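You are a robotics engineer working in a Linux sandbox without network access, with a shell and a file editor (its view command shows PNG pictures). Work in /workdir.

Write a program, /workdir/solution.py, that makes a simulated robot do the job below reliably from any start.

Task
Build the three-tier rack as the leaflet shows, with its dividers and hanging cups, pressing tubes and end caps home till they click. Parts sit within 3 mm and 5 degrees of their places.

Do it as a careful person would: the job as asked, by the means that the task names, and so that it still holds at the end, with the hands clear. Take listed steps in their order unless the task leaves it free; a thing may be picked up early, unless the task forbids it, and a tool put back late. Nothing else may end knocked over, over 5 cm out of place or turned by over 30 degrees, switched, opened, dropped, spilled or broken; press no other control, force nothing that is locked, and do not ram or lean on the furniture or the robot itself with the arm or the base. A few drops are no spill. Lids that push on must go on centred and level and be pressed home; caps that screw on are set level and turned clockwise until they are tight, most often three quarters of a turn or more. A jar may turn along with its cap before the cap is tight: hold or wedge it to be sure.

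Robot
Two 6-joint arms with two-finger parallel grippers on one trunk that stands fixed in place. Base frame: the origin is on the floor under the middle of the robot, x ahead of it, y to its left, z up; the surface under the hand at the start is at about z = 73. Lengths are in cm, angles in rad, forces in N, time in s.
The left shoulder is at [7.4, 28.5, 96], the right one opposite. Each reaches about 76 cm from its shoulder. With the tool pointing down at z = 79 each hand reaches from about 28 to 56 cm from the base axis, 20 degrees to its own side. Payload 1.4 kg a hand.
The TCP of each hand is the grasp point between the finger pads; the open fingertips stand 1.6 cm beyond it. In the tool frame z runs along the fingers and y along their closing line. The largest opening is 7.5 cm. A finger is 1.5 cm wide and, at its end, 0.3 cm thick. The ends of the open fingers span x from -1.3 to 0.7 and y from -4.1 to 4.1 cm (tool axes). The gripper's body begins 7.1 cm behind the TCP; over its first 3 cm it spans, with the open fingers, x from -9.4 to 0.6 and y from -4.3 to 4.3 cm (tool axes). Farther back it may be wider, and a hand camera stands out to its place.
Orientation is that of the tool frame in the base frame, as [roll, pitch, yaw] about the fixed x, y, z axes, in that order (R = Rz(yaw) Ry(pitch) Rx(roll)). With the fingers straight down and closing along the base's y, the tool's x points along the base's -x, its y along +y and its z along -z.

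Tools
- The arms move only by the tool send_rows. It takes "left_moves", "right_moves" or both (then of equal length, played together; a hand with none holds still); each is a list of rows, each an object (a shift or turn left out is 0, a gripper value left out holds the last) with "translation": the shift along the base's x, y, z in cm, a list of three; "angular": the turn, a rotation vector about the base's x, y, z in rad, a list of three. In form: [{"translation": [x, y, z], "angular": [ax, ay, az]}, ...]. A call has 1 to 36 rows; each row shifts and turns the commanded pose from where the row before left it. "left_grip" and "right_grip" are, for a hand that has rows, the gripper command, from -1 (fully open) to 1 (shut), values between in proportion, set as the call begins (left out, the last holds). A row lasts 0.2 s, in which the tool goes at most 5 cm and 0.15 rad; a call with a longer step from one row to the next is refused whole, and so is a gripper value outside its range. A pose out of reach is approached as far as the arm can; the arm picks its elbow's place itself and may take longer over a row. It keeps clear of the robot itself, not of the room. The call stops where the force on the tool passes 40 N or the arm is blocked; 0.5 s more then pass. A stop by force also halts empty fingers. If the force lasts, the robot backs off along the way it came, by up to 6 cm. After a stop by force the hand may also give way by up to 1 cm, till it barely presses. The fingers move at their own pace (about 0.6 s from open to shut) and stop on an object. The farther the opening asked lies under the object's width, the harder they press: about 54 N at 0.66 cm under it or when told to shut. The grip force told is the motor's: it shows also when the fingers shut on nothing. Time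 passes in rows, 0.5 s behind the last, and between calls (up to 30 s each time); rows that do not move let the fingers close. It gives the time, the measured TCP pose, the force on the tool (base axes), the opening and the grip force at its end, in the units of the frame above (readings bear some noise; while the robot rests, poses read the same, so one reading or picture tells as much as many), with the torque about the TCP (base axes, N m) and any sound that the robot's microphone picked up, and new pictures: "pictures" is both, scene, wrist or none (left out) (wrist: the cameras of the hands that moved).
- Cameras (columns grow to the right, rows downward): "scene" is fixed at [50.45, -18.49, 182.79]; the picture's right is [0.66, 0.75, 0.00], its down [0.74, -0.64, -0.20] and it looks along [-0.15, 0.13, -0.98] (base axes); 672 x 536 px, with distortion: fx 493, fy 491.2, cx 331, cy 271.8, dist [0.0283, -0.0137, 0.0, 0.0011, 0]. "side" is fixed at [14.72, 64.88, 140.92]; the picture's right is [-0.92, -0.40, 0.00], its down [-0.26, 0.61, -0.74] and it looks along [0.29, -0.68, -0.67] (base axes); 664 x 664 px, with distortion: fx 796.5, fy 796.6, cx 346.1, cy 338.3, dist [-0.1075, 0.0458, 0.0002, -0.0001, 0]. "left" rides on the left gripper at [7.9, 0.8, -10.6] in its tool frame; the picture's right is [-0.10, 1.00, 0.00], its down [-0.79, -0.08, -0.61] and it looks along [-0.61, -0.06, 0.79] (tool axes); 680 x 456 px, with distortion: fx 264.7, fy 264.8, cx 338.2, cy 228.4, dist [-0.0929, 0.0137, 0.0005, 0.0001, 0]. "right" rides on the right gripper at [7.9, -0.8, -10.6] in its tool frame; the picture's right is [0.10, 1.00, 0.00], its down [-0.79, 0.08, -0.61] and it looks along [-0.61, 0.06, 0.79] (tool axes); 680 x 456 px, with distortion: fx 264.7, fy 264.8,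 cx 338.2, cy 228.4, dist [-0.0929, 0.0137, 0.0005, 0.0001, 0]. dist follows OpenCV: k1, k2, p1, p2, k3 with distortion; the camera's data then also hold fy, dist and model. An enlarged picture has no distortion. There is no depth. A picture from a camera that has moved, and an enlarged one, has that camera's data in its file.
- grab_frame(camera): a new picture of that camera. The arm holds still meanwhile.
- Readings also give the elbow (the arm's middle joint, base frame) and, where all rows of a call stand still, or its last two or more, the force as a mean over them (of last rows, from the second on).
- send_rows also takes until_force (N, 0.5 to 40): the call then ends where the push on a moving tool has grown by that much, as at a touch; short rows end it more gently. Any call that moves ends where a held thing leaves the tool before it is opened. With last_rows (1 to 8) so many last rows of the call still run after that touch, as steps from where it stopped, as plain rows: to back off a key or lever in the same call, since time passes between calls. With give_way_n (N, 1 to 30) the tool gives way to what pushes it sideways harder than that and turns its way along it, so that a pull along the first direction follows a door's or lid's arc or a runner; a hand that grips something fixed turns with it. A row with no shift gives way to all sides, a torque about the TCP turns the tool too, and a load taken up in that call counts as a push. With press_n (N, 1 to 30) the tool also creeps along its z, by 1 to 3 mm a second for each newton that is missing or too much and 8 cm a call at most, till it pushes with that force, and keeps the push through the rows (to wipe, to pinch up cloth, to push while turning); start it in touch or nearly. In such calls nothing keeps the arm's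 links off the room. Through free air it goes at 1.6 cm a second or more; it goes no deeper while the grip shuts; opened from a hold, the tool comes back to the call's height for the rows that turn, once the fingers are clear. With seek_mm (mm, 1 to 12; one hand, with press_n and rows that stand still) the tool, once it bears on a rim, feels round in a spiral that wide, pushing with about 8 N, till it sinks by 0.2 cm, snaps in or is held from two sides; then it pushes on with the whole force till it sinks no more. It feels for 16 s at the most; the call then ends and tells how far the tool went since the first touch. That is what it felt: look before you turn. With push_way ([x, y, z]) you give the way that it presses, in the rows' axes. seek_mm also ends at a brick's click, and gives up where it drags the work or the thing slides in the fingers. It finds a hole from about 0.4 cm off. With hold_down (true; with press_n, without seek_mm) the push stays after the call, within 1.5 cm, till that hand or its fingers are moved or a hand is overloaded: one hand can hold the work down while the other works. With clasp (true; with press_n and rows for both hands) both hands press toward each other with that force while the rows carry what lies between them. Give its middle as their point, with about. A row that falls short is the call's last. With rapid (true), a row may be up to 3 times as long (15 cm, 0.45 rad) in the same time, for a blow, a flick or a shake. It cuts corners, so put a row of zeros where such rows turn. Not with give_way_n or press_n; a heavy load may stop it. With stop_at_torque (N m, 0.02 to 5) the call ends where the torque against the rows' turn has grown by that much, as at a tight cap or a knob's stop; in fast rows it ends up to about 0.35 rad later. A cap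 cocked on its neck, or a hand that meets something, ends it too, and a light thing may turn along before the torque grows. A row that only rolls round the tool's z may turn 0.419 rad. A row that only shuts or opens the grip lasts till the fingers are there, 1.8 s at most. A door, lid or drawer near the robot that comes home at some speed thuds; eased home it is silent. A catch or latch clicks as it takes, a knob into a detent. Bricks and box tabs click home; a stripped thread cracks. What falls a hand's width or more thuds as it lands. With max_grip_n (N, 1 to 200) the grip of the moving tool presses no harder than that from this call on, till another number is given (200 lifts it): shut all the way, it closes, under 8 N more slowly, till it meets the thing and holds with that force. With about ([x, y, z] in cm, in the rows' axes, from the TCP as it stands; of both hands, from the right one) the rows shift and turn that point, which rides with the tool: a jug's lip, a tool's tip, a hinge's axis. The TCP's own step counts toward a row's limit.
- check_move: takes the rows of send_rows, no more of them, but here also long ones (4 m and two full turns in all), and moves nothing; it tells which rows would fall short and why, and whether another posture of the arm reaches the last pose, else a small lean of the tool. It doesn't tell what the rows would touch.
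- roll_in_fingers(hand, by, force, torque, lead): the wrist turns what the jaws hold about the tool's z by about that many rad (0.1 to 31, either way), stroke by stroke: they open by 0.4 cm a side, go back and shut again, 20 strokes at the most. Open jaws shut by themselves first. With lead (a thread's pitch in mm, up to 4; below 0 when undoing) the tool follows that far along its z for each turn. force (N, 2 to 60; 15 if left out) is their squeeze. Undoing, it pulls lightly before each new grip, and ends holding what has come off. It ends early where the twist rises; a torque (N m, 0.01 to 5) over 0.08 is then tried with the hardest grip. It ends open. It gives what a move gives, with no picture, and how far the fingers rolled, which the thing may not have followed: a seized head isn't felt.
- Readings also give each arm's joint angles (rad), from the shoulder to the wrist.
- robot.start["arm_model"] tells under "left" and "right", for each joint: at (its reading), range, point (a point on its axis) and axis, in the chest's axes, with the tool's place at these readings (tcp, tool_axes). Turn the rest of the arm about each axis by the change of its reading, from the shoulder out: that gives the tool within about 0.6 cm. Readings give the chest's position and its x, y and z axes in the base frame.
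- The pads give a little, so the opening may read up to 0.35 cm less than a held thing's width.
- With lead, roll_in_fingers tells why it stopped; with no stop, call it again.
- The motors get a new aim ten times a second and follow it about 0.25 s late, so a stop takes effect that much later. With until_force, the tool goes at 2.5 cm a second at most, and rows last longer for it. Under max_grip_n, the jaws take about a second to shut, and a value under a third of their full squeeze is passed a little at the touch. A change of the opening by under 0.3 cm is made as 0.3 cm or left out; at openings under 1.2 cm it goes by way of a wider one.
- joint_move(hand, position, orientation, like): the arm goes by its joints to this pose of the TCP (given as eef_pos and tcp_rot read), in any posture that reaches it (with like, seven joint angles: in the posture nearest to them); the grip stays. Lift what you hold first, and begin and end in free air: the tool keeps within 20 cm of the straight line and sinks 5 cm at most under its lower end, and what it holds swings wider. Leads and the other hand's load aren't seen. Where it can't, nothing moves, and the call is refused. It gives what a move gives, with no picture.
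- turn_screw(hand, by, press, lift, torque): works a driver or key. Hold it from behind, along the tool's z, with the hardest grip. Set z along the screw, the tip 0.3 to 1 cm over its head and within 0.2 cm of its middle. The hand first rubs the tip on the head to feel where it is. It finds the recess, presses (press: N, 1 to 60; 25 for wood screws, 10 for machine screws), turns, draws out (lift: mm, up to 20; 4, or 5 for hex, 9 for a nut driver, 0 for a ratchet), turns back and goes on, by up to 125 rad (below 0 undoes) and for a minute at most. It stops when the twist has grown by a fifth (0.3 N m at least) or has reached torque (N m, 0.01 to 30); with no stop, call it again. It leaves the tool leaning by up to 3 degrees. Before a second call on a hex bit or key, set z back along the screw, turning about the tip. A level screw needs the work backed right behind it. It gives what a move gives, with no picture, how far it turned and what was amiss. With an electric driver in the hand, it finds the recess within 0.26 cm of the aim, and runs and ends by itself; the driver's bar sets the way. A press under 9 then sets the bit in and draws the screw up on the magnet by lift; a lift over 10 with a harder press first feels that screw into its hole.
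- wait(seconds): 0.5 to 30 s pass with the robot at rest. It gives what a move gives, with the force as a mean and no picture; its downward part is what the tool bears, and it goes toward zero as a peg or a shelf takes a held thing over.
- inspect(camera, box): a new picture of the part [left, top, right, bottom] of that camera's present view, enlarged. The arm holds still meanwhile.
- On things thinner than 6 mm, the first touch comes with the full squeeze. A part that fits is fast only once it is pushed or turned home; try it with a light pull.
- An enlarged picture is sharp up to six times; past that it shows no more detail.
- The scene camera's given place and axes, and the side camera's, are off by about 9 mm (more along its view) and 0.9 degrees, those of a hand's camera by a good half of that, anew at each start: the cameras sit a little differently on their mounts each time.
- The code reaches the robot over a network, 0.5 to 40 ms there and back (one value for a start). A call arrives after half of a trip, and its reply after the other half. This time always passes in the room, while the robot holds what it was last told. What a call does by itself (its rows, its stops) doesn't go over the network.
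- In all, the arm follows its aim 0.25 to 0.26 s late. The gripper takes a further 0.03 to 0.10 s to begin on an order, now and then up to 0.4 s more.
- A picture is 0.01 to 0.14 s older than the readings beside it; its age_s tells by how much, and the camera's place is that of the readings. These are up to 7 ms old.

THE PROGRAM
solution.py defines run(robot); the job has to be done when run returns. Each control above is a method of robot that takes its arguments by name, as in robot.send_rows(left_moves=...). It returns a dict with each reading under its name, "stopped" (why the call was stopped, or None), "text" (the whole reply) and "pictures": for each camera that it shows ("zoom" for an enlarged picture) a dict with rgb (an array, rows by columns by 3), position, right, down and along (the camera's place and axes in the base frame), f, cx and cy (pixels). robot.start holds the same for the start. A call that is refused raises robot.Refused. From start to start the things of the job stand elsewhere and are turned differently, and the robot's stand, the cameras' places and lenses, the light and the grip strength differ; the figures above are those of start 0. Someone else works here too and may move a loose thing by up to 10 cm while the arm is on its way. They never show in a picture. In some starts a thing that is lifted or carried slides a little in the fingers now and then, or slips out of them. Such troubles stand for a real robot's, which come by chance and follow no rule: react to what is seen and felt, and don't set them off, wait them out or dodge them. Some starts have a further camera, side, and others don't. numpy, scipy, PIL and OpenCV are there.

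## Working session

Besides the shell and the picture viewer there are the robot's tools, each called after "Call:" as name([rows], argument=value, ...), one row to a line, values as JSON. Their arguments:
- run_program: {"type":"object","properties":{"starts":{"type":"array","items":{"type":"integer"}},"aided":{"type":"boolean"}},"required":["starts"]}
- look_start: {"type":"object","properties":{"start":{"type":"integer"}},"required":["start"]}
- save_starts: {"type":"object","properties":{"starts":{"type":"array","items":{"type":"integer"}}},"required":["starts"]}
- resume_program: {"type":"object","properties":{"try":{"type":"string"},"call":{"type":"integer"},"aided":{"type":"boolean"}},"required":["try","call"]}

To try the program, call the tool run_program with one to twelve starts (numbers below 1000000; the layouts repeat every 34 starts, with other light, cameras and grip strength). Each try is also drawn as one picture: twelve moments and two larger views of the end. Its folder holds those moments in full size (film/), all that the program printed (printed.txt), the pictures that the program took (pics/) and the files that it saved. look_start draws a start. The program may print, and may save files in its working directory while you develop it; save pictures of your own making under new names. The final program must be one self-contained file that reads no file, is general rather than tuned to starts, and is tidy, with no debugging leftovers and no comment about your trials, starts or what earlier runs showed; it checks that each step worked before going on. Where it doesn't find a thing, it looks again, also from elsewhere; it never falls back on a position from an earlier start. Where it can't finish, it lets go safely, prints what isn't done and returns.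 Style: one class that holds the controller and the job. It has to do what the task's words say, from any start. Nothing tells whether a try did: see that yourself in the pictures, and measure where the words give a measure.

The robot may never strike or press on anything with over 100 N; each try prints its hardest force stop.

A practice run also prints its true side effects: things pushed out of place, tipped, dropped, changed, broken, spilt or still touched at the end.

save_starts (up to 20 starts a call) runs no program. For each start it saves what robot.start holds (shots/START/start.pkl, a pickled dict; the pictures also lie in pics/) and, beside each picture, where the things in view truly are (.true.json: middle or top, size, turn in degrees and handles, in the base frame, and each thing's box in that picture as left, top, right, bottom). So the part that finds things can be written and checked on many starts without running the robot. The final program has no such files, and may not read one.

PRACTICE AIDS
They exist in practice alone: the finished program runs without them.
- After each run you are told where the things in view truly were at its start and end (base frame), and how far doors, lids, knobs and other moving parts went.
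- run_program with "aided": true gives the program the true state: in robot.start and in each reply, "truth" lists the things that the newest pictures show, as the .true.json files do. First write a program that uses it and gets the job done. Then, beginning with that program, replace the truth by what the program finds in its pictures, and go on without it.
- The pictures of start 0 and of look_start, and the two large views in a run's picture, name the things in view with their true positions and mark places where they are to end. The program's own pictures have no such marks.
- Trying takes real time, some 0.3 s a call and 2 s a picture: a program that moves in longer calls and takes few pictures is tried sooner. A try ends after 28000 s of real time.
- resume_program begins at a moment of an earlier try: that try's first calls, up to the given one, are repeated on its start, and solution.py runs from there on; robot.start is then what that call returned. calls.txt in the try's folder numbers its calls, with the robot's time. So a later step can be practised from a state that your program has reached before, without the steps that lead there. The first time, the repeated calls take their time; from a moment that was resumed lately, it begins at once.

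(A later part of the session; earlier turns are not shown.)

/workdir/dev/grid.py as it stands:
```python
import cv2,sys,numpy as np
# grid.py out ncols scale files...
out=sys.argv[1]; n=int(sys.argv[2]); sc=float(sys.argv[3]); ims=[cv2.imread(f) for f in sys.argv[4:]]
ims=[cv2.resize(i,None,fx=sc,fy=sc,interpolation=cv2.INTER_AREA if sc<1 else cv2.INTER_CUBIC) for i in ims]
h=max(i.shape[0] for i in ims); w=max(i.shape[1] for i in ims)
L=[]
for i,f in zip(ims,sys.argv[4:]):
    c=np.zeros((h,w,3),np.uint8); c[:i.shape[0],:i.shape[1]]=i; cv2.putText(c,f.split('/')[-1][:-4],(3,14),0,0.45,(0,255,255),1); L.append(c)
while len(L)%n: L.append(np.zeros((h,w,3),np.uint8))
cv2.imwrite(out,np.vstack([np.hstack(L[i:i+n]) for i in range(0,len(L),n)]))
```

Call:
run_program(starts=[2,4,6])

```text
start 2: the program ran to its end; ended at 936 s after 685 calls; force stops 0; side effects: none; picture: runs/016_start2/film.png
truly, at the start (base frame, cm): cream rack tray middle [54.3, -17.0, 75.4], turned 75.0 degrees; green rack tray middle [41.5, 18.0, 75.4], turned -90.0 degrees; pink rack tray middle [41.5, -40.0, 75.4], turned -90.0 degrees; yellow tray divider middle [55.5, 24.9, 76.2], turned -90.0 degrees; yellow tray divider middle [55.5, 20.3, 76.2], turned -90.0 degrees; yellow tray divider middle [55.5, 15.7, 76.2], turned -90.0 degrees; yellow tray divider middle [55.5, 11.1, 76.2], turned -90.0 degrees; purple hanging cup middle [36.8, -14.0, 76.0], turned -76.0 degrees; purple hanging cup middle [35.7, -24.7, 76.0], turned 119.0 degrees; long white tube middle [66.0, 24.9, 80.2], turned -90.0 degrees; long white tube middle [66.0, 20.3, 80.2], turned -90.0 degrees; long white tube middle [66.0, 15.7, 80.2], turned -90.0 degrees; long white tube middle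 [66.0, 11.1, 80.2], turned -90.0 degrees; short blue tube middle [66.0, -33.1, 79.0], turned -90.0 degrees; short blue tube middle [66.0, -37.7, 79.0], turned -90.0 degrees; short blue tube middle [66.0, -42.3, 79.0], turned -90.0 degrees
truly, at the end (base frame, cm): cream rack tray middle [41.2, -6.5, 75.4], turned 89.0 degrees; green rack tray middle [41.2, -6.5, 89.0], turned -91.0 degrees; pink rack tray middle [41.2, -6.5, 100.1], turned -91.0 degrees; yellow tray divider middle [41.3, -6.5, 100.7], turned -91.0 degrees; yellow tray divider middle [41.2, -6.5, 89.6], turned -91.0 degrees; yellow tray divider middle [41.2, -9.2, 76.0], turned -91.0 degrees; yellow tray divider middle [41.2, -3.8, 76.0], turned -91.0 degrees; purple hanging cup middle [34.3, -10.4, 99.7], turned -91.0 degrees; purple hanging cup middle [34.4, -2.4, 99.7], turned -91.0 degrees; long white tube middle [37.3, 2.5, 82.1], turned 179.0 degrees; long white tube middle [45.3, 2.4, 82.1], turned 179.0 degrees; long white tube middle [37.1, -15.4, 82.1], turned 165.0 degrees; long white tube middle [45.1, -15.5, 82.1], turned 180.0 degrees; short blue tube middle [45.3, 2.4, 94.4], turned -61.0 degrees; short blue tube middle [37.3, 2.5, 94.4], turned -58.0 degrees; short blue tube middle [45.1, -15.5, 94.4], turned -105.0 degrees
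done

start 4: the program ran to its end; ended at 722 s after 479 calls; force stops 0; side effects: none; picture: runs/016_start4/film.png
truly, at the start (base frame, cm): cream rack tray middle [42.9, 1.6, 75.4], turned -157.0 degrees; green rack tray middle [26.5, 23.0, 75.4], turned -90.0 degrees; pink rack tray middle [28.0, -36.6, 75.4], turned 77.0 degrees; yellow tray divider middle [40.5, 29.9, 76.2], turned -90.0 degrees; yellow tray divider middle [40.5, 25.3, 76.2], turned -90.0 degrees; yellow tray divider middle [40.5, 20.7, 76.2], turned -90.0 degrees; yellow tray divider middle [40.5, 16.1, 76.2], turned -90.0 degrees; purple hanging cup middle [23.6, 3.5, 76.0], turned 170.0 degrees; purple hanging cup middle [50.9, -16.0, 76.0], turned -21.0 degrees; long white tube middle [51.0, 29.9, 80.2], turned -90.0 degrees; long white tube middle [51.0, 25.3, 80.2], turned -90.0 degrees; long white tube middle [51.0, 20.7, 80.2], turned -90.0 degrees; long white tube middle [51.0, 16.1, 80.2], turned -90.0 degrees; short blue tube middle [51.0, -28.1, 79.0], turned -90.0 degrees; short blue tube middle [51.0, -32.7, 79.0], turned -90.0 degrees; short blue tube middle [51.0, -37.3, 79.0], turned -90.0 degrees
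truly, at the end (base frame, cm): cream rack tray middle [33.6, -1.8, 75.4], turned -90.0 degrees; green rack tray middle [33.6, -1.8, 89.0], turned -90.0 degrees; pink rack tray middle [33.6, -1.8, 100.1], turned 90.0 degrees; yellow tray divider middle [33.6, -1.8, 100.7], turned -89.0 degrees; yellow tray divider middle [33.6, -1.8, 89.6], turned -90.0 degrees; yellow tray divider middle [33.7, -4.5, 76.0], turned -90.0 degrees; yellow tray divider middle [33.6, 0.9, 76.0], turned -90.0 degrees; purple hanging cup middle [36.3, -18.3, 76.0], turned -3.0 degrees; purple hanging cup middle [50.9, -16.0, 76.0], turned -21.0 degrees; long white tube middle [29.5, 7.1, 82.1], turned -180.0 degrees; long white tube middle [37.5, 7.2, 82.1], turned -105.0 degrees; long white tube middle [29.7, -10.8, 82.1], turned -104.0 degrees; long white tube middle [37.7, -10.7, 82.1], turned 136.0 degrees; short blue tube middle [37.5, 7.2, 94.4], turned 30.0 degrees; short blue tube middle [29.5, 7.1, 94.4], turned 15.0 degrees; short blue tube middle [37.7, -10.7, 94.4], turned -14.0 degrees
ERR the cap is not where it was

start 6: the program ran to its end; ended at 51 s after 31 calls; force stops 0; side effects: none; picture: runs/016_start6/film.png
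truly, at the start (base frame, cm): cream rack tray middle [43.6, 4.1, 75.4], turned 20.0 degrees; green rack tray middle [26.5, 28.0, 75.4], turned -90.0 degrees; pink rack tray middle [26.5, -30.0, 75.4], turned -90.0 degrees; yellow tray divider middle [40.5, 34.9, 76.2], turned -90.0 degrees; yellow tray divider middle [40.5, 30.3, 76.2], turned -90.0 degrees; yellow tray divider middle [40.5, 25.7, 76.2], turned -90.0 degrees; yellow tray divider middle [40.5, 21.1, 76.2], turned -90.0 degrees; purple hanging cup middle [24.3, 2.6, 76.0], turned -143.0 degrees; purple hanging cup middle [30.5, -13.0, 76.0], turned -71.0 degrees; long white tube middle [51.0, 34.9, 80.2], turned -90.0 degrees; long white tube middle [51.0, 30.3, 80.2], turned -90.0 degrees; long white tube middle [51.0, 25.7, 80.2], turned -90.0 degrees; long white tube middle [51.0, 21.1, 80.2], turned -90.0 degrees; short blue tube middle [51.0, -23.1, 79.0], turned -90.0 degrees; short blue tube middle [51.0, -27.7, 79.0], turned -90.0 degrees; short blue tube middle [51.0, -32.3, 79.0], turned -90.0 degrees
truly, at the end (base frame, cm): cream rack tray middle [43.6, 4.1, 75.4], turned 20.0 degrees; green rack tray middle [26.5, 28.0, 75.4], turned -90.0 degrees; pink rack tray middle [26.5, -30.0, 75.4], turned -90.0 degrees; yellow tray divider middle [40.5, 34.9, 76.2], turned -90.0 degrees; yellow tray divider middle [40.5, 30.3, 76.2], turned -90.0 degrees; yellow tray divider middle [40.5, 25.7, 76.2], turned -90.0 degrees; yellow tray divider middle [40.5, 21.1, 76.2], turned -90.0 degrees; purple hanging cup middle [47.1, -12.5, 76.0], turned -101.0 degrees; purple hanging cup middle [30.5, -13.0, 76.0], turned -71.0 degrees; long white tube middle [51.0, 34.9, 80.2], turned -90.0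 degrees; long white tube middle [51.0, 30.3, 80.2], turned -90.0 degrees; long white tube middle [51.0, 25.7, 80.2], turned -90.0 degrees; long white tube middle [51.0, 21.1, 80.2], turned -90.0 degrees; short blue tube middle [51.0, -23.1, 79.0], turned -90.0 degrees; short blue tube middle [51.0, -27.7, 79.0], turned -90.0 degrees; short blue tube middle [51.0, -32.3, 79.0], turned -90.0 degrees
ERR not enough values to unpack (expected 2, got 0)
```

View /workdir/runs/016_start2/film.png

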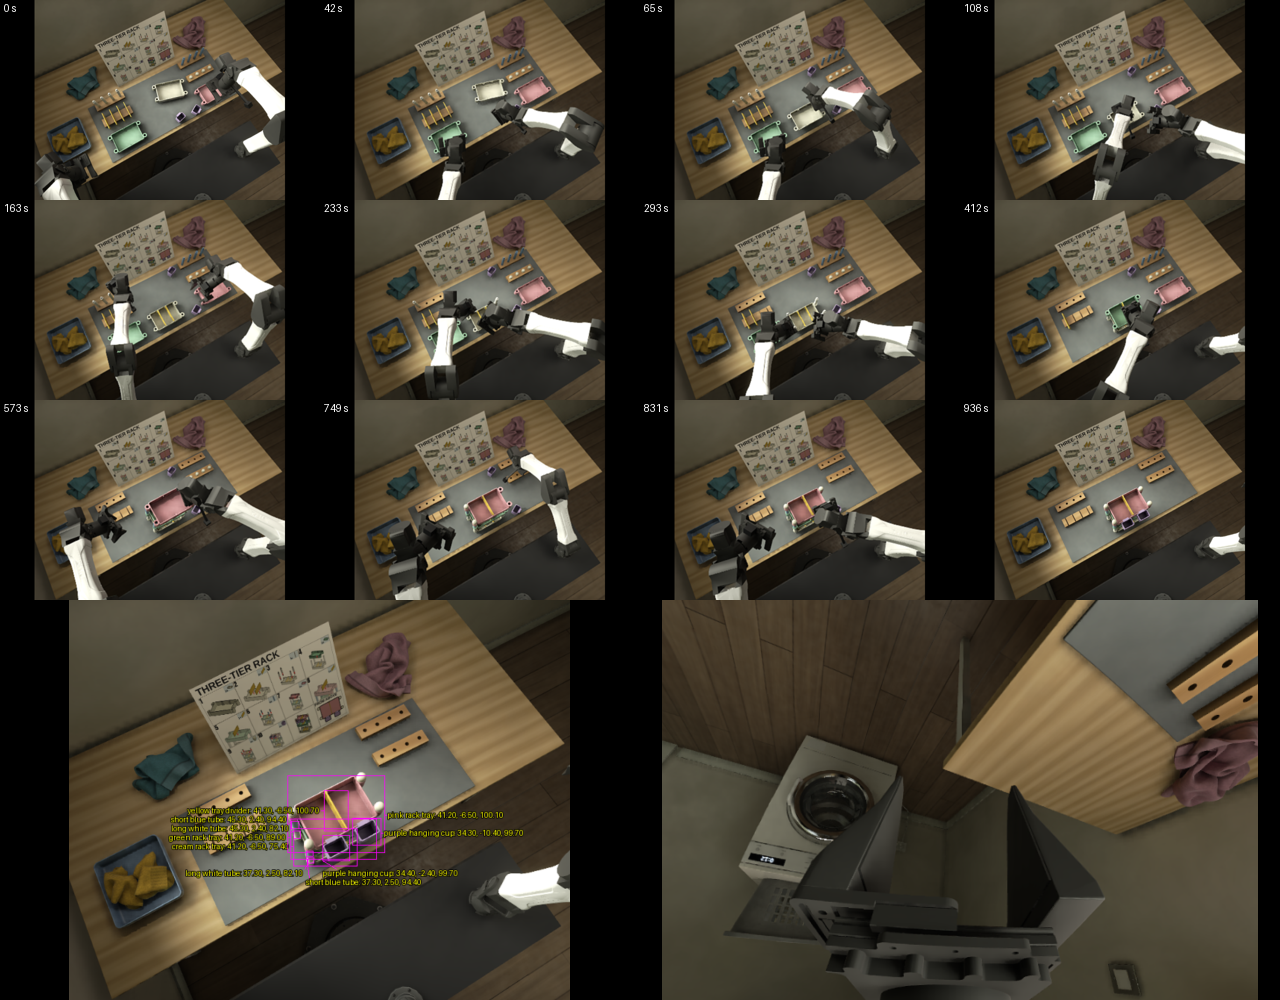

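```bash
cd /workdir; cat > dev/brief.py <<'E'
import sys,re
# brief.py log... : one line per insertion
for f in sys.argv[1:]:
    print(f); cur=''
    for l in open(f):
        w=l.split()
        if len(w)<3: continue
        if w[2]=='INSERT': cur='%s %s'%(w[0],' '.join(w[3:w.index('left') if 'left' in w else w.index('right')])); 
        elif w[2]=='push' and (float(w[3])>0): 
            v=re.findall(r'at \[([^\]]*)\]',l)[0].split(); F=re.findall(r'F \[([^\]]*)\]',l)[0].split(); cur+=' %s:%.2f(%s)'%(w[3],float(v[2]),F[2][:-1])+('*' if 'heard' in l else '')
        elif w[2]=='seated': print('  ',cur,'|',l[l.index('['):].strip().replace('  ',' ')); cur=''
        elif w[2]=='TROUBLE' or (w[2]=='TEXT' and 'snap' not in l and 'so far' not in l): print('  ',cur,l.strip()[:150]); cur=''
E
python3 dev/brief.py runs/016_start{2,4}/log.txt
```

```text
runs/016_start2/log.txt
   57 divider 3.0:-0.16(2) | [ 0.021 -0.016 0.006] [-0.004 -0.005 -0.003]
   85 divider 3.0:-0.35(3) | [ 0.03  0.098 -0.001] [-0.001 -0.001 -0.002]
   113 white tube 3.0:-1.02(0) 5.5:-0.37(6)* | [-0.075 -0.039 0.013] [-0.002 0.011 -0.  ]
   136 white tube 3.0:-1.01(1) 5.5:-0.45(6) 8.0:-0.34(10) 10.5:-0.43(10)* | [-0.084 -0.037 0.058] [0.001 0.002 0.007]
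   161 white tube 3.0:-0.72(0) 5.5:-0.60(5) 8.0:-0.21(8) 10.5:-0.32(10)* | [-0.009 -0.012 0.011] [-0.002 -0.003 0.  ]
   193 white tube 3.0:-0.48(1) 5.5:-0.31(6) 8.0:-0.20(8) 10.5:-0.32(9)* | [-0.01  0.006 0.025] [ 0.   0.004 -0.  ]
   224 green tray 3.0:-0.54(1) | [-0.008 -0.104 0.039] [-0.   0.001 -0.001]
   254 divider 3.0:-0.15(1) 275   381 TROUBLE the divider does not go in
   277 divider 280   392 TROUBLE the divider or its seat does not show
   283 divider 3.0:-0.72(0) | [-0.01 -0.026 0.049] [ 0.003 0.002 -0.001]
   305 blue tube 3.0:-0.89(1) 5.5:-0.12(6) 8.0:-0.18(6) 10.5:-0.41(10)* | [-0.007 0.001 0.01 ] [-0.001 -0.  -0.001]
   334 blue tube 3.0:-0.48(1) 5.5:-0.05(9) 8.0:-0.24(8)* | [ 0.186 -0.018 -0.018] [-0.004 -0.016 0.002]
   361 blue tube 3.0:-0.54(3) 5.5:-0.17(7) 8.0:-0.15(8) 10.5:-0.38(11)* | [-0.03  0.001 0.01 ] [-0.001 0.002 0.003]
   386 blue tube 3.0:-0.43(0) 5.5:-0.35(5) 8.0:-0.16(8) 10.5:-0.22(12)* | [ 0.023 -0.004 -0.011] [ 0.001 0.002 -0.001]
   411 pink tray 3.0:-0.44(1) | [0.022 0.003 0.015] [-0.003 0.002 -0.  ]
   440 divider 451   623 TROUBLE the divider does not go in
   454 divider 461   635 TROUBLE the divider does not go in
   463 divider 3.0:-0.19(4) | [0.015 0.051 0.02 ] [ 0.005 -0.003 -0.001]
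   489 cap 3.0:-0.54(4) 5.5:-0.11(8) 8.0:-0.15(8) 10.5:-0.44(10)* | [0.023 0.028 0.028] [ 0.002 0.002 -0.001]
   517 cap 3.0:-0.25(4) 5.5:-0.11(8) 8.0:-0.19(8) 10.5:-0.36(9)* | [-0.025 -0.015 0.006] [0.002 0.004 0.  ]
   542 cap 3.0:-0.38(-1) 5.5:-0.14(6) 8.0:-0.06(8) 10.5:-0.26(11)* | [ 0.035 -0.043 0.03 ] [-0.001 -0.004 -0.001]
   567 cap 3.0:-0.46(1) 5.5:-0.14(6) 8.0:-0.11(8) 10.5:-0.24(12)* | [ 0.033 -0.025 0.002] [ 0.052 -0.  -0.  ]
   592 cup 3.0:-0.01(4) 603   832 TROUBLE the cup does not go in
   606 cup 3.0:-0.15(3) | [ 0.063 0.003 -0.001] [ 0.018 -0.004 -0.006]
   649 cup 663   906 TROUBLE the cup does not go in
   665 cup 3.0:-0.31(3) | [ 0.02  0.043 -0.029] [ 0.018 -0.  -0.008]
runs/016_start4/log.txt
   59 divider 3.0:-0.26(3) | [-0.003 -0.034 -0.002] [-0.   0.009 0.001]
   86 divider 3.0:-0.06(3) | [0.012 0.018 0.004] [-0.002 0.006 -0.001]
   113 white tube 3.0:-0.41(2) 5.5:-0.09(5) 8.0:-0.16(9)* | [-0.008 -0.001 0.028] [-0.005 -0.004 0.003]
   139 white tube 3.0:-0.44(2) 5.5:-0.11(8) 8.0:-0.08(7)* | [ 0.008 -0.027 0.044] [-0.003 -0.   0.006]
   166 white tube 3.0:-0.41(1) 5.5:-0.30(4) 8.0:-0.14(10)* | [-0.022 0.012 0.007] [-0.004 -0.003 0.006]
   194 white tube 3.0:-0.44(1) 5.5:-0.33(5) 8.0:-0.06(9)* | [-0.023 0.009 0.06 ] [-0.002 -0.003 0.006]
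   216 green tray 3.0:-0.63(-0) | [ 0.058 -0.024 0.066] [ 0.002 -0.  -0.002]
   245 divider 254   392 TROUBLE the divider does not go in
   256 divider 3.0:-0.15(3) | [-0.019 0.044 0.085] [-0.003 -0.004 0.  ]
   279 blue tube 3.0:-0.40(2) 5.5:-0.22(4) 8.0:-0.07(9) 10.5:-0.22(10)* | [0.022 0.006 0.008] [ 0.003 -0.004 -0.002]
   307 blue tube 3.0:-0.47(2) 5.5:-0.08(7) 8.0:-0.00(9) 10.5:-0.21(10)* | [-0.008 0.012 0.011] [ 0.   0.001 -0.005]
   334 blue tube 3.0:-0.45(0) 5.5:-0.56(4) 8.0:-0.16(8)* | [-0.001 0.021 0.022] [ 0.003 -0.001 -0.005]
   359 blue tube 3.0:-0.38(-0) 5.5:-0.18(5) 8.0:-0.04(8) 10.5:-0.13(9)* | [-0.018 0.018 0.014] [ 0.  -0.001 -0.003]
   400 pink tray 3.0:-0.22(4) | [-0.01  0.056 0.025] [ 0.005 -0.002 0.001]
   430 divider 437   663 TROUBLE the divider does not go in
   440 divider 3.0:-0.05(1) | [ 0.013 -0.008 -0.021] [0.  0.003 0.004]
    460   699 TROUBLE the cap is not where it was
    467   707 TROUBLE the cap is not where it was
    473   714 TROUBLE the cap is not where it was
    479   722 TROUBLE the cap is not where it was
```

```bash
cd /workdir; f(){ awk -v a=$2 -v b=$3 '$1>=a && $1<=b' $1 | grep -v fitW | cut -c1-135; echo; }; f runs/016_start2/log.txt 262 277; f runs/016_start2/log.txt 446 461; f runs/016_start4/log.txt 250 254;  f runs/016_start4/log.txt 433 437; f runs/016_start2/log.txt 598 603; f runs/016_start2/log.txt 659 663
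```

```text
 262   369    fit left green tray n 743 q 0.70 s 1.9 blur 1.6 [-0.093  0.092  0.008 -0.001  0.     0.   ]
 262   369    fit left divider n 85 q 0.59 s 2.7 blur 4.3 [-0.054  0.024 -0.044  0.003 -0.067 -0.015]
 263   369    fit right green tray n 548 q 0.83 s 0.3 blur 1.7 [-0.001 -0.011 -0.01   0.    -0.     0.   ]
 263   369    fit right divider n 153 q 0.93 s 1.0 blur 0.8 [ 0.01  -0.039  0.028  0.001 -0.    -0.002]
 264   370   glide left miss [ 0.129  0.181 -0.11 ] F [-1.  2. -0.] dq [  7.  12. -19.  14.  11.   6.]
 265   370    fit left green tray n 740 q 0.68 s 1.2 blur 2.3 [ 0.087 -0.081  0.008 -0.001  0.    -0.001]
 265   370    fit left divider n 80 q 0.56 s 0.6 blur 0.7 [-0.011  0.005 -0.003 -0.001 -0.003  0.003]
 266   370    fit right green tray n 571 q 0.82 s 0.4 blur 1.7 [-0.01   0.016 -0.016  0.    -0.    -0.   ]
 266   370    fit right divider n 151 q 0.87 s 0.6 blur 0.7 [-0.011  0.016  0.005  0.001  0.001  0.001]
 267   372   glide left miss [0.038 0.012 0.027] F [-0.  2. -1.] dq [  7.   8. -12.   7.  10.   5.]
 268   372    fit left green tray n 743 q 0.70 s 0.4 blur 1.4 [-0.006 -0.004  0.022 -0.    -0.    -0.001]
 268   372    fit left divider n 79 q 0.52 s 0.4 blur 0.5 [-0.005  0.002 -0.002 -0.    -0.002  0.001]
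 269   372    fit right green tray n 560 q 0.84 s 0.4 blur 1.7 [-0.019  0.005 -0.014  0.    -0.    -0.   ]
 269   372    fit right divider n 151 q 0.87 s 0.5 blur 0.7 [-0.003 -0.005  0.015  0.001  0.    -0.   ]
 270   374   glide left miss [-0.035 -0.077  0.201] F [1. 0. 0.] dq [ 6.  4.  3. -8.  8.  1.]
 271   375   glide left miss [ 0.164 -0.102  0.06 ] F [ 1. -1.  1.] dq [ 8. -3.  9. -5.  5.  4.]
 272   377   glide left miss [ 0.254 -0.115  0.39 ] F [-1.  3.  0.] dq [ 5.  9. -5. 15. -6. 16.]
 273   379   glide left miss [ 0.034 -0.125  1.14 ] F [ 0. -0.  2.] dq [  2.  17.  12. -13.  -5.  14.]
 274   380   push 3.0 at [ 0.084 -0.051 -0.15 ] z 91.969 F [-1.  1.  1.] {}
 275   381   push 0.0 at [0.144 0.021 0.023] z 91.992 F [ 0. -2.  1.] {}
 275   381 TROUBLE the divider does not go in
 276   383   glide left miss [-0.051  0.041 -0.424] F [-3.  4. -3.] dq [  3.   3. -19.  14.  11.   2.]
 277   384   grip right 9.5 -> 7.5 0.0
 277   384 PICK divider left [41.216 -6.679 95.568] z [ 0.627  0.066 -0.776] strain 0.0 cost 0.06 w 0.31 to [41.199 -6.633 87.558 -0.00
 277   384 INSERT divider left [41.121 -6.741 90.78 ] z [ 0.637  0.078 -0.767] strain 0.0

 446   616    fit left pink tray n 718 q 0.79 s 0.9 blur 2.4 [ 0.032 -0.034  0.059 -0.001  0.001 -0.   ]
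 446   616    fit left divider n 108 q 0.94 s 0.3 blur 0.6 [-0.005 -0.012 -0.007 -0.002  0.001 -0.   ]
 447   618   glide left miss [0.038 0.109 0.149] F [-1.  3. -2.] dq [  9.   5. -13.  10.  15.   9.]
 448   618    fit left pink tray n 705 q 0.77 s 0.3 blur 1.6 [-0.013 -0.009 -0.004 -0.     0.001  0.   ]
 448   618    fit left divider n 108 q 0.93 s 0.2 blur 0.5 [-0.001  0.001 -0.006 -0.001  0.     0.   ]
 449   620   glide left miss [-0.121 -0.011 -0.241] F [ 0. -1.  1.] dq [  6.   1. -15.   6.  14.   9.]
 450   621   glide left miss [ 0.074 -0.031 -0.201] F [ 2. -2.  1.] dq [  8.  -1. -14.  14.   9.   9.]
 451   623   glide left miss [-0.085  0.014  0.503] F [-1.  0. -1.] dq [  1.  19. -28.  26.  -8.   8.]
 451   623 TROUBLE the divider does not go in
 452   625   glide left miss [-0.192 -0.012  0.111] F [ 4. -5.  4.] dq [ -2.  15. -23.  13.   4.   0.]
 453   625   grip right 9.5 -> 7.5 0.1
 454   627   glide right miss [-0.042 -0.006 -0.378] F [-2.  4. -3.] dq [  1.   1. -16.  10.  -1.   1.]
 454   627 PICK divider left [ 40.679  -6.652 108.733] z [ 0.779 -0.004 -0.627] strain 0.194 cost 0.725 w 0.31 to [41.247 -6.638 98.681
 454   627 INSERT divider left [ 41.14   -6.652 102.118] z [ 0.763  0.001 -0.646] strain 0.0
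 456   629    fit left pink tray n 682 q 0.73 s 0.9 blur 4.3 [-0.031 -0.118  0.041  0.002 -0.001  0.002]
 456   629    fit left divider n 108 q 0.95 s 0.1 blur 1.6 [ 0.003 -0.004 -0.006 -0.001 -0.001 -0.   ]
 457   630   glide left miss [ 0.021  0.166 -0.363] F [ 1. -2.  1.] dq [ 7. -1. -4. -6. 15. -2.]
 458   630    fit left pink tray n 719 q 0.79 s 0.6 blur 2.3 [ 0.018  0.008  0.046 -0.001  0.001  0.   ]
 458   630    fit left divider n 108 q 0.94 s 0.1 blur 0.5 [-0.002 -0.01  -0.002 -0.     0.    -0.   ]
 459   632   glide left miss [-0.066 -0.07   0.105] F [ 0. -2.  1.] dq [  4.   4. -12.   4.  13.   3.]
 460   633   glide left miss [0.111 0.017 0.051] F [ 1. -1.  1.] dq [  8.   2. -11.   7.  13.   8.]
 461   635   glide left miss [0.142 0.027 0.6  ] F [-1.  0.  0.] dq [  4.  14. -18.  19.   0.  14.]
 461   635 TROUBLE the divider does not go in

 250   388    fit right green tray n 629 q 0.80 s 1.2 blur 5.1 [ 0.081  0.174 -0.094  0.001  0.002 -0.001]
 250   388    fit right divider n 154 q 0.86 s 1.7 blur 2.6 [ 0.033  0.203 -0.024  0.009  0.001  0.002]
 251   390   glide left miss [ 0.03  -0.086  0.   ] F [-0. -0. -1.] dq [-1. -1.  1.  2. -1. -5.]
 252   390    fit left green tray n 747 q 0.81 s 0.4 blur 1.8 [-0.005 -0.019 -0.017 -0.     0.001  0.   ]
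 252   390    fit left divider n 133 q 0.85 s 0.3 blur 0.5 [-0.005 -0.002 -0.001 -0.     0.     0.001]
 253   390    fit right green tray n 485 q 0.84 s 0.4 blur 1.9 [ 0.012  0.012 -0.011 -0.     0.001 -0.   ]
 253   390    fit right divider n 154 q 0.85 s 0.5 blur 0.8 [ 0.005 -0.004  0.017 -0.001  0.001 -0.   ]
 254   392   glide left miss [ 0.099 -0.15   0.87 ] F [-1. -0.  4.] dq [ -1.   8.  20. -15.  -0.  -6.]
 254   392 TROUBLE the divider does not go in

 433   660   grip right 7.5 -> 7.49 0.1
 434   660    fit left pink tray n 689 q 0.82 s 0.8 blur 4.8 [ 0.018 -0.043 -0.012  0.004 -0.001  0.001]
 434   660    fit left divider n 90 q 0.70 s 1.2 blur 1.6 [-0.028  0.021  0.005 -0.008  0.005 -0.004]
 435   661   glide left miss [ 0.029 -0.027 -0.219] F [ 1. -1.  1.] dq [  1.   1. -10.   9.   2.  -5.]
 436   661    fit left pink tray n 737 q 0.77 s 0.4 blur 2.2 [-0.021 -0.015  0.008 -0.     0.     0.001]
 436   661    fit left divider n 91 q 0.66 s 0.4 blur 0.8 [ 0.002  0.016 -0.023 -0.004  0.002 -0.002]
 437   663   glide left miss [0.069 0.056 1.343] F [-1.  0.  4.] dq [ 0. 20.  8.  4. -6.  0.]
 437   663 TROUBLE the divider does not go in

 598   825    fit left pink tray n 526 q 0.69 s 0.3 blur 1.8 [ 0.008  0.004 -0.015  0.    -0.     0.   ]
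 598   825    fit left cup n 271 q 0.61 s 0.5 blur 1.0 [ 0.005  0.006 -0.014  0.001 -0.    -0.002]
 599   827   glide right miss [-0.121 -0.085 -0.193] F [-1.  0. -1.] dq [ -4.   6. -10.  -3.  -0. -16.]
 600   829   glide right miss [-0.058 -0.023  0.415] F [-1.  1.  2.] dq [ -4.   9.   9. -12.   4.   2.]
 601   830   glide right miss [0.055 0.036 1.074] F [-2. -0.  5.] dq [ -5.  17.  20. -14.   0.  10.]
 602   831   push 3.0 at [-0.035  0.13  -0.013] z 102.226 F [ 1. -0.  4.] {}
 603   832   push 0.0 at [0.055 0.075 0.056] z 102.282 F [-0. -0. -0.] {}
 603   832 TROUBLE the cup does not go in

 659   903   glide right miss [0.784 0.015 2.16 ] F [-3. -1. 14.] dq [ -6.  60.  49.  54. -76.  15.]
 660   903    fit right pink tray n 376 q 0.59 s 2.2 blur 1.6 [ 0.074 -0.008 -0.131 -0.003  0.001 -0.   ]
 660   903    fit right cup n 388 q 0.85 s 0.3 blur 0.4 [ 0.001  0.003  0.002 -0.     0.     0.001]
 661   903    fit left pink tray n 386 q 0.69 s 0.2 blur 1.9 [-0.003  0.014 -0.008 -0.     0.     0.   ]
 661   903    fit left cup n 231 q 0.68 s 1.4 blur 1.0 [ 0.012 -0.046  0.004  0.001  0.001 -0.001]
 662   904   glide right miss [0.771 0.022 2.253] F [-4. -1. 14.] dq [ -9.  64.  47.  58. -77.  19.]
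 663   906   glide right miss [0.329 0.004 2.308] F [-4. -0. 15.] dq [-19.  73.  41.  49. -73.  11.]
 663   906 TROUBLE the cup does not go in
```

```bash
cd /workdir; grep -E "PICK cup|INSERT cup" runs/016_start2/log.txt | cut -c1-200; ls runs/016_start2/ov | awk -F. '$1>=594 && $1<=668' | tr '\n' ' '; python3 dev/grid.py dev/g.png 3 0.75 runs/016_start2/ov/{0597,0598,0657,0658,0660,0661}.jpg
```

```text
  16    32 PICK cup right [ 36.016 -14.195  77.24 ] z [ 0.485  0.121 -0.866] strain 0.0 cost 0.414 w 5.0 to [ 64.442 -24.665  73.481   0.      0.     -1.136]
 583   802 PICK cup right [ 64.304 -24.825  77.245] z [ 0.579  0.279 -0.766] strain 0.0 cost 0.471 w 5.0 to [ 33.964 -10.508  97.319  -0.004   0.008  -1.576]
 592   815 INSERT cup right [ 33.736 -10.535 101.077] z [ 0.632 -0.    -0.775] strain 0.0
 606   837 PICK cup right [ 33.811 -10.426 105.976] z [ 0.635 -0.034 -0.772] strain 0.0 cost 0.581 w 4.91 to [ 33.978 -10.508  97.312  -0.004   0.008  -1.577]
 606   837 INSERT cup right [ 33.748 -10.494 101.064] z [ 0.633 -0.041 -0.773] strain 0.0
 624   852 PICK cup right [ 37.125 -23.284  77.815] z [-0.084  0.152 -0.985] strain 0.0 cost 1.098 w 0.25 to [ 45.945 -39.083  73.52    0.     -0.     -1.695]
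 640   878 PICK cup right [ 45.574 -38.726  77.246] z [ 0.637 -0.079 -0.767] strain 0.0 cost 0.537 w 5.0 to [34.168 -2.463 97.33  -0.005  0.008 -1.583]
 649   891 INSERT cup right [ 33.901  -2.44  101.236] z [ 0.636 -0.013 -0.772] strain 0.0
 665   909 PICK cup right [ 34.289  -2.357 109.207] z [ 0.684  0.006 -0.729] strain 0.028 cost 0.523 w 4.91 to [34.107 -2.408 97.331 -0.005  0.008 -1.585]
 665   909 INSERT cup right [ 33.911  -2.371 101.224] z [ 0.638 -0.012 -0.77 ] strain 0.0
0594.jpg 0595.jpg 0597.jpg 0598.jpg 0608.jpg 0609.jpg 0611.jpg 0612.jpg 0614.jpg 0615.jpg 0623.jpg 0624.jpg 0627.jpg 0629.jpg 0633.jpg 0635.jpg 0640.jpg 0643.jpg 0645.jpg 0649.jpg 0651.jpg 0652.jpg 0654.jpg 0655.jpg 0657.jpg 0658.jpg 0660.jpg 0661.jpg 0667.jpg 0668.jpg 
```

View /workdir/dev/g.png

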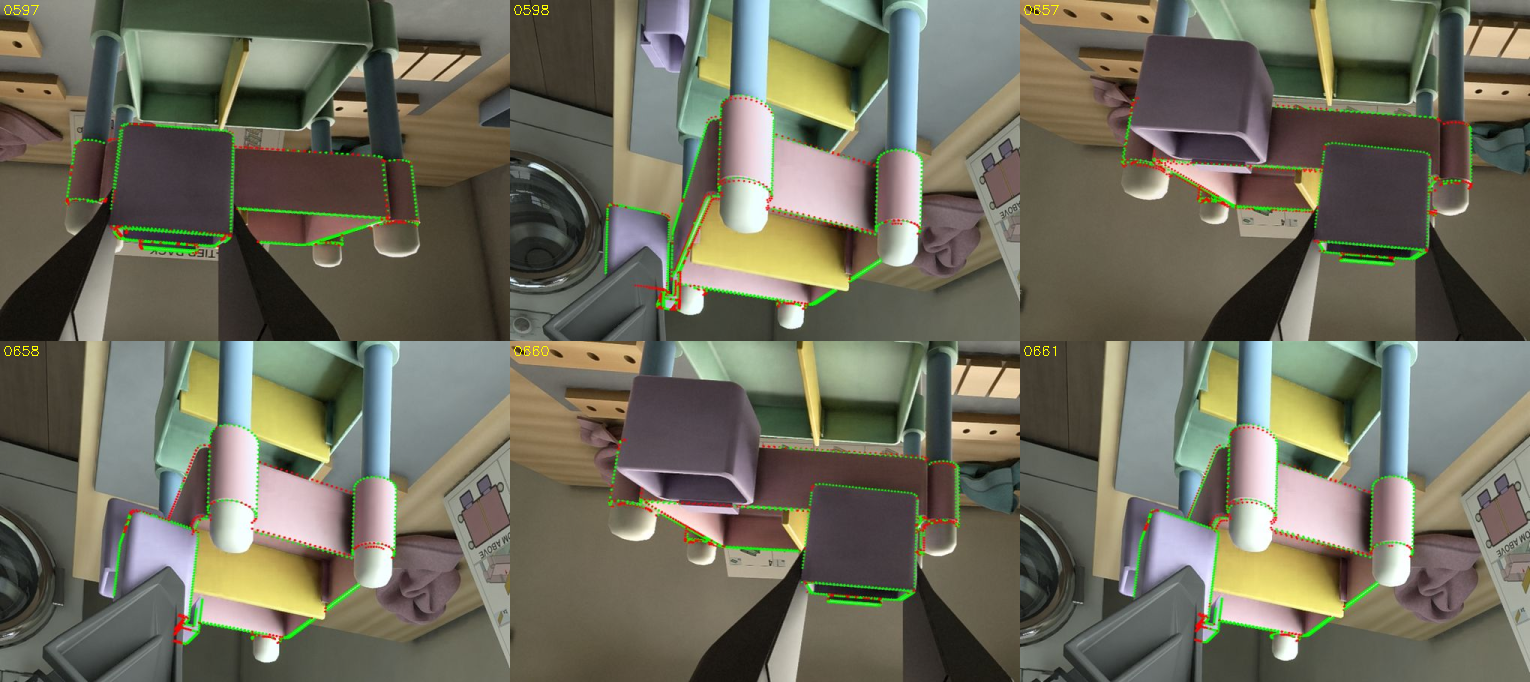

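```bash
cd /workdir; cat > dev/t4.py <<'E'
import json,numpy as np,sys,glob
np.set_printoptions(precision=1,suppress=True,linewidth=170)
for f in sys.argv[1:]:
    R=[json.loads(l) for l in open(f)]
    for arm in ('left','right'):
        r=[x for x in R if x[0]==arm and not (x[1] and 'tray' in x[1])]
        d=np.array([x[2] for x in r])*1e3; e=np.array([x[3] for x in r])*1e3
        print(f,arm,len(r))
        for j in range(6):
            s='  J%d'%(j+1)
            for lo,hi in ((-1e4,-80),(-80,-25),(-25,-8),(8,25),(25,80),(80,1e4)):
                m=(d[:,j]>lo)&(d[:,j]<hi)
                if m.sum()>2: v=e[m,j]; s+=' | %5.1f+-%4.1f(%2d)'%(np.median(v),1.48*np.median(abs(v-np.median(v))),m.sum())
                else: s+=' | '+' '*15
            print(s)
E
python3 dev/t4.py runs/016_start{2,4}/fric.txt
```

```text
runs/016_start2/fric.txt left 86
  J1 |  -1.8+- 1.0( 3) |  -0.1+- 2.1(11) |  -1.1+- 2.2( 9) |   7.4+- 0.7( 3) |   1.9+- 0.9( 3) |                
  J2 |  -8.9+- 5.5(10) |  -5.4+-11.4(11) |   2.8+- 2.3( 5) |   4.6+- 6.6(11) |   5.9+- 8.2(12) |   4.1+- 5.8(22)
  J3 |  -5.5+-14.7(27) |  -3.2+- 5.0(12) |  -1.6+- 6.0( 4) |  -4.2+-12.3(14) |   3.4+- 8.6(13) | -12.5+- 5.2(10)
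  J4 |   9.6+- 7.9( 8) |  -3.6+- 9.8(25) |  -3.4+- 4.5( 7) |  15.0+- 3.6( 3) |                 |   9.2+-10.1(28)
  J5 |  -5.8+- 2.3( 8) |  -1.5+- 5.8( 6) |  -3.1+- 6.4(16) |  12.2+- 5.0( 6) |                 |                
  J6 |  -0.5+- 8.9( 3) |  -6.0+- 3.2( 6) |  -3.8+- 5.2( 8) |   3.8+- 1.0( 4) |   4.3+- 2.0( 7) |                
runs/016_start2/fric.txt right 101
  J1 |                 |  -2.8+- 2.4( 8) |  -2.7+- 3.6(14) |   1.8+- 1.7(10) |   2.3+- 2.3( 9) |   1.8+- 1.3( 6)
  J2 |  -6.6+- 3.0(14) |  -8.7+- 4.9(15) |  -1.8+- 3.0(13) |   2.0+- 2.9(10) |   4.7+- 4.5(11) |   1.2+- 5.8(20)
  J3 |  -5.0+- 9.1(24) |  -5.8+- 6.5(24) |  -6.4+- 8.0( 8) |   7.4+-18.6( 6) |  -1.4+- 8.0(25) |  -2.7+- 7.3( 9)
  J4 |   1.9+- 7.2(13) |  -1.6+- 5.5(38) |  -0.4+- 3.9( 7) |   2.9+-10.6( 4) |                 |   6.3+- 5.9(30)
  J5 |                 |                 |  -2.1+- 4.1(12) |   5.1+- 0.9( 8) |   5.2+- 2.2(14) |                
  J6 |                 |  -7.2+- 3.8(11) |  -4.8+- 5.8(18) |  -0.3+- 2.4( 8) |   0.4+- 4.3(10) |   2.9+- 1.1( 5)
runs/016_start4/fric.txt left 74
  J1 |                 |  -3.4+- 2.6( 8) |  -3.8+- 4.0( 6) |   1.2+- 1.7(10) |                 |                
  J2 |  -7.1+- 3.4(11) |  -3.9+- 5.0( 6) |  -5.0+- 2.6( 5) |   4.9+- 2.9(11) |   8.1+- 3.6(22) |   3.2+- 6.4(11)
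  J3 |  -8.9+- 6.7(16) |  -5.3+- 4.4(11) |  -6.2+- 3.0( 3) |  -3.5+- 3.7(16) |   1.8+- 7.0(18) |  -9.6+- 0.5( 3)
  J4 |   3.8+- 6.0(12) |   0.9+- 4.8(31) |                 |                 |                 |   5.8+- 4.9(25)
  J5 | -14.4+- 4.9( 4) |                 |  -5.8+- 2.4( 6) |   3.5+- 2.1( 6) |  -1.8+- 2.4( 3) |                
  J6 |                 |  -5.5+- 2.5( 7) |  -7.9+- 2.4( 6) |  -2.4+- 4.3( 9) |                 |                
runs/016_start4/fric.txt right 40
  J1 |                 |  -0.7+- 1.3( 6) |                 |                 |   2.3+- 0.2( 3) |   2.7+- 0.7( 5)
  J2 |  -0.7+- 3.9( 8) |  -6.2+- 3.8( 7) |  -3.3+- 2.4( 3) |                 |   7.6+- 3.4(12) |   6.3+- 1.9( 4)
  J3 |  -1.8+- 3.4( 4) |  -5.6+- 5.4(10) |  -1.8+- 4.8( 5) |  -1.9+- 4.4( 7) |  -3.6+- 3.4(10) |                
  J4 |  -2.3+- 2.9(10) |   0.3+- 7.2(14) |                 |                 |                 |   3.0+- 4.5(16)
  J5 |                 |                 |                 |   5.4+- 1.9( 5) |   4.1+- 0.8( 6) |                
  J6 |                 |  -4.9+- 5.2( 6) |                 |  -0.3+- 1.2( 3) |   4.3+- 1.4( 3) |  -1.2+- 0.7( 5)
```

```bash
cd /workdir; cat > dev/t5.py <<'E'
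import json,numpy as np,sys,glob
np.set_printoptions(precision=1,suppress=True,linewidth=170)
P=[]
for f in sys.argv[1:]:
    R=[json.loads(l) for l in open(f)]
    for a,b in zip(R,R[1:]):
        if a[0]!=b[0] or a[1]!=b[1]: continue
        aim_a=np.add(a[3],a[4]); start_b=np.add(b[3],b[4])-b[2]
        if abs(aim_a-start_b).max()>1e-6: continue
        P.append(np.array([a[2],b[2],a[3],b[3]])*1e3)
P=np.array(P); print(len(P))
for j in range(6):
    da,db,ea,eb=P[:,:,j].T; s='J%d'%(j+1)
    for name,m in (('same',(da*db>0)),('rev',(da*db<0))):
        for lo,hi in ((8,30),(30,80),(80,1e4)):
            k=m&(abs(da)>12)&(abs(db)>lo)&(abs(db)<hi); v=((eb-ea)*np.sign(db))[k]
            s+=' | %s %5.1f+-%4.1f(%2d)'%(name,np.median(v),1.48*np.median(abs(v-np.median(v))),k.sum()) if k.sum()>2 else ' | '+' '*19
    print(s)
E
python3 dev/t5.py runs/01[56]_start*/fric.txt
```

```text
182
J1 | same   1.8+- 2.2(24) | same   0.9+- 2.3( 5) |                     |                     |                     |                    
J2 | same   1.3+- 4.2(25) | same   1.5+- 5.8(40) | same  -0.8+- 5.3(28) | rev   6.7+- 2.5( 6) |                     |                    
J3 | same   1.2+- 4.9(35) | same   0.4+- 7.7(39) | same  -1.8+- 8.1(17) | rev   3.4+- 4.7(14) | rev   8.7+-12.8( 5) | rev  14.6+-20.2(13)
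J4 | same   0.5+- 7.6(11) | same   2.1+- 6.5(71) | same   1.5+- 8.7(17) | rev   0.3+- 6.2( 6) | rev  12.6+- 6.6(11) | rev  17.5+-18.3( 6)
J5 | same  -0.6+- 3.6(17) |                     |                     |                     |                     |                    
J6 | same   0.7+- 4.9(23) | same  -2.2+- 2.4( 7) |                     | rev   9.6+- 3.1( 4) |                     |                    
```

```bash
cd /workdir; awk '$1>=455 && $1<=467' runs/016_start4/log.txt | cut -c1-160; python3 dev/grid.py dev/g.png 3 0.75 runs/016_start4/ov/0460.jpg runs/016_start2/ov/{0482,0484,0488,0491,0492}.jpg 2>&1 | tail -1; ls runs/016_start2/ov | awk -F. '$1>=476 && $1<=505' | tr '\n' ' '
```

```text
 455   691   glide left miss [ 0.157  0.006 -0.367] F [-0.  1. -0.] dq [  3.  -1. -13.  12.  -2.  -3.]
 456   691    fit left pink tray n 763 q 0.82 s 0.8 blur 3.0 [ 0.082 -0.066  0.012 -0.     0.    -0.002]
 456   691    fit left divider n 150 q 0.95 s 0.2 blur 2.7 [ 0.011 -0.019  0.02   0.001 -0.     0.   ]
 457   691    fit right pink tray n 809 q 0.86 s 0.6 blur 1.7 [-0.016 -0.018 -0.016  0.001  0.     0.001]
 457   691    fit right divider n 167 q 0.88 s 1.3 blur 2.2 [ 0.018  0.046 -0.11  -0.005  0.002  0.001]
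 457   691 seated divider [ 0.013 -0.008 -0.021] [0.    0.003 0.004]
 457   691 PICK cap right [ 39.943 -27.779  76.717] z [ 0.557 -0.321 -0.766] strain 0.0 cost 1.191 w 2.1 to [ 38.405   7.174 101.366   0.001   0.011   1.062]
 458   692   grip right 4.1 -> 4.08 0.1
 460   699    fit right holder n 307 q 0.89 s 4.8 blur 7.2 [ 0.943 -0.356  0.247 -0.007  0.002  0.006]
 460   699    fitW right holder n 307 q 0.90 s 1.8 blur 23.5 [ 0.967 -0.375  0.227 -0.008  0.003  0.005]
 460   699    fit right cap n 60 q 0.12 s 0.4 blur 3.0 [-0.034  0.002 -0.01  -0.    -0.    -0.   ]
 460   699    fitW right cap n 56 q 0.36 s 6.3 blur 12.3 [ 0.444  1.789 -1.068 -0.001  0.016  0.002]
 460   699 TROUBLE the cap is not where it was
 461   700   grip left 4.3 -> 4.3 0.0
 462   702   glide left miss [ 0.012 -0.035 -0.185] F [ 0.  1. -2.] dq [ -1.  10. -25.  20.  -3.   0.]
 463   703   grip right 6.08 -> 6.08 0.0
 464   705   glide right miss [-0.047 -0.009 -0.088] F [-1. -0. -1.] dq [ 2.  2. -7.  8.  5. -1.]
 464   705 PICK cap right [ 40.851 -28.097  76.75 ] z [ 0.556 -0.323 -0.766] strain 0.0 cost 1.191 w 2.1 to [ 38.402   7.175 101.37    0.002   0.011   1.062]
 465   706   grip right 4.1 -> 4.08 0.0
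 467   707    fit right holder n 287 q 0.96 s 0.9 blur 5.7 [-0.007 -0.114  0.066 -0.002  0.001 -0.003]
 467   707    fit right cap n 60 q 0.15 s 0.7 blur 4.1 [ 0.017 -0.09   0.011  0.     0.     0.   ]
 467   707    fitW right cap n 55 q 0.36 s 6.0 blur 13.2 [ 0.335  1.817 -1.014 -0.001  0.022  0.002]
 467   707 TROUBLE the cap is not where it was

0480.jpg 0483.jpg 0485.jpg 0489.jpg 0494.jpg 0495.jpg 0497.jpg 0498.jpg 
```

```bash
cd /workdir; python3 dev/grid.py dev/g.png 3 0.75 runs/016_start4/ov/0460.jpg runs/016_start2/ov/{0485,0489,0494,0495}.jpg runs/016_start4/film/$(ls runs/016_start4/film | tail -1); awk '$1>=485 && $1<=506' runs/016_start2/log.txt | grep -E "cap" | cut -c1-130
```

```text
 485   663    fit right cap n 59 q 0.95 s 0.1 blur 1.7 [-0.013 -0.001  0.004  0.    -0.     0.   ]
 489   667    fit right cap n 98 q 0.74 s 1.8 blur 7.4 [-0.381  0.006 -0.25   0.004  0.011 -0.   ]
 489   667    fitW right cap n 98 q 0.77 s 1.0 blur 14.9 [-0.405  0.006 -0.246  0.011  0.013 -0.   ]
 489   667 INSERT cap right [ 44.777   2.259 103.914] z [ 0.743  0.199 -0.64 ] strain 0.0
 494   688    fit right cap n 98 q 0.78 s 0.9 blur 1.4 [-0.106  0.006  0.023  0.     0.002  0.   ]
 494   688    fitW right cap n 101 q 0.73 s 1.5 blur 6.4 [ 0.467 -0.052 -0.141  0.007  0.044  0.002]
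 495   688    fit left cap n 74 q 0.82 s 0.7 blur 2.0 [ 0.033  0.02  -0.03  -0.     0.003  0.   ]
 497   689    fit right cap n 98 q 0.63 s 0.4 blur 0.4 [-0.008  0.001  0.007 -0.    -0.002 -0.   ]
 497   689    fitW right cap n 104 q 0.59 s 1.7 blur 6.3 [-0.705 -0.051 -0.139 -0.01   0.067  0.002]
 498   689    fit left cap n 72 q 0.62 s 1.3 blur 1.2 [ 0.041  0.029 -0.037 -0.     0.001  0.   ]
 498   689    fitW left cap n 72 q 0.65 s 0.3 blur 11.3 [ 0.053  0.013 -0.055  0.006  0.007  0.   ]
```

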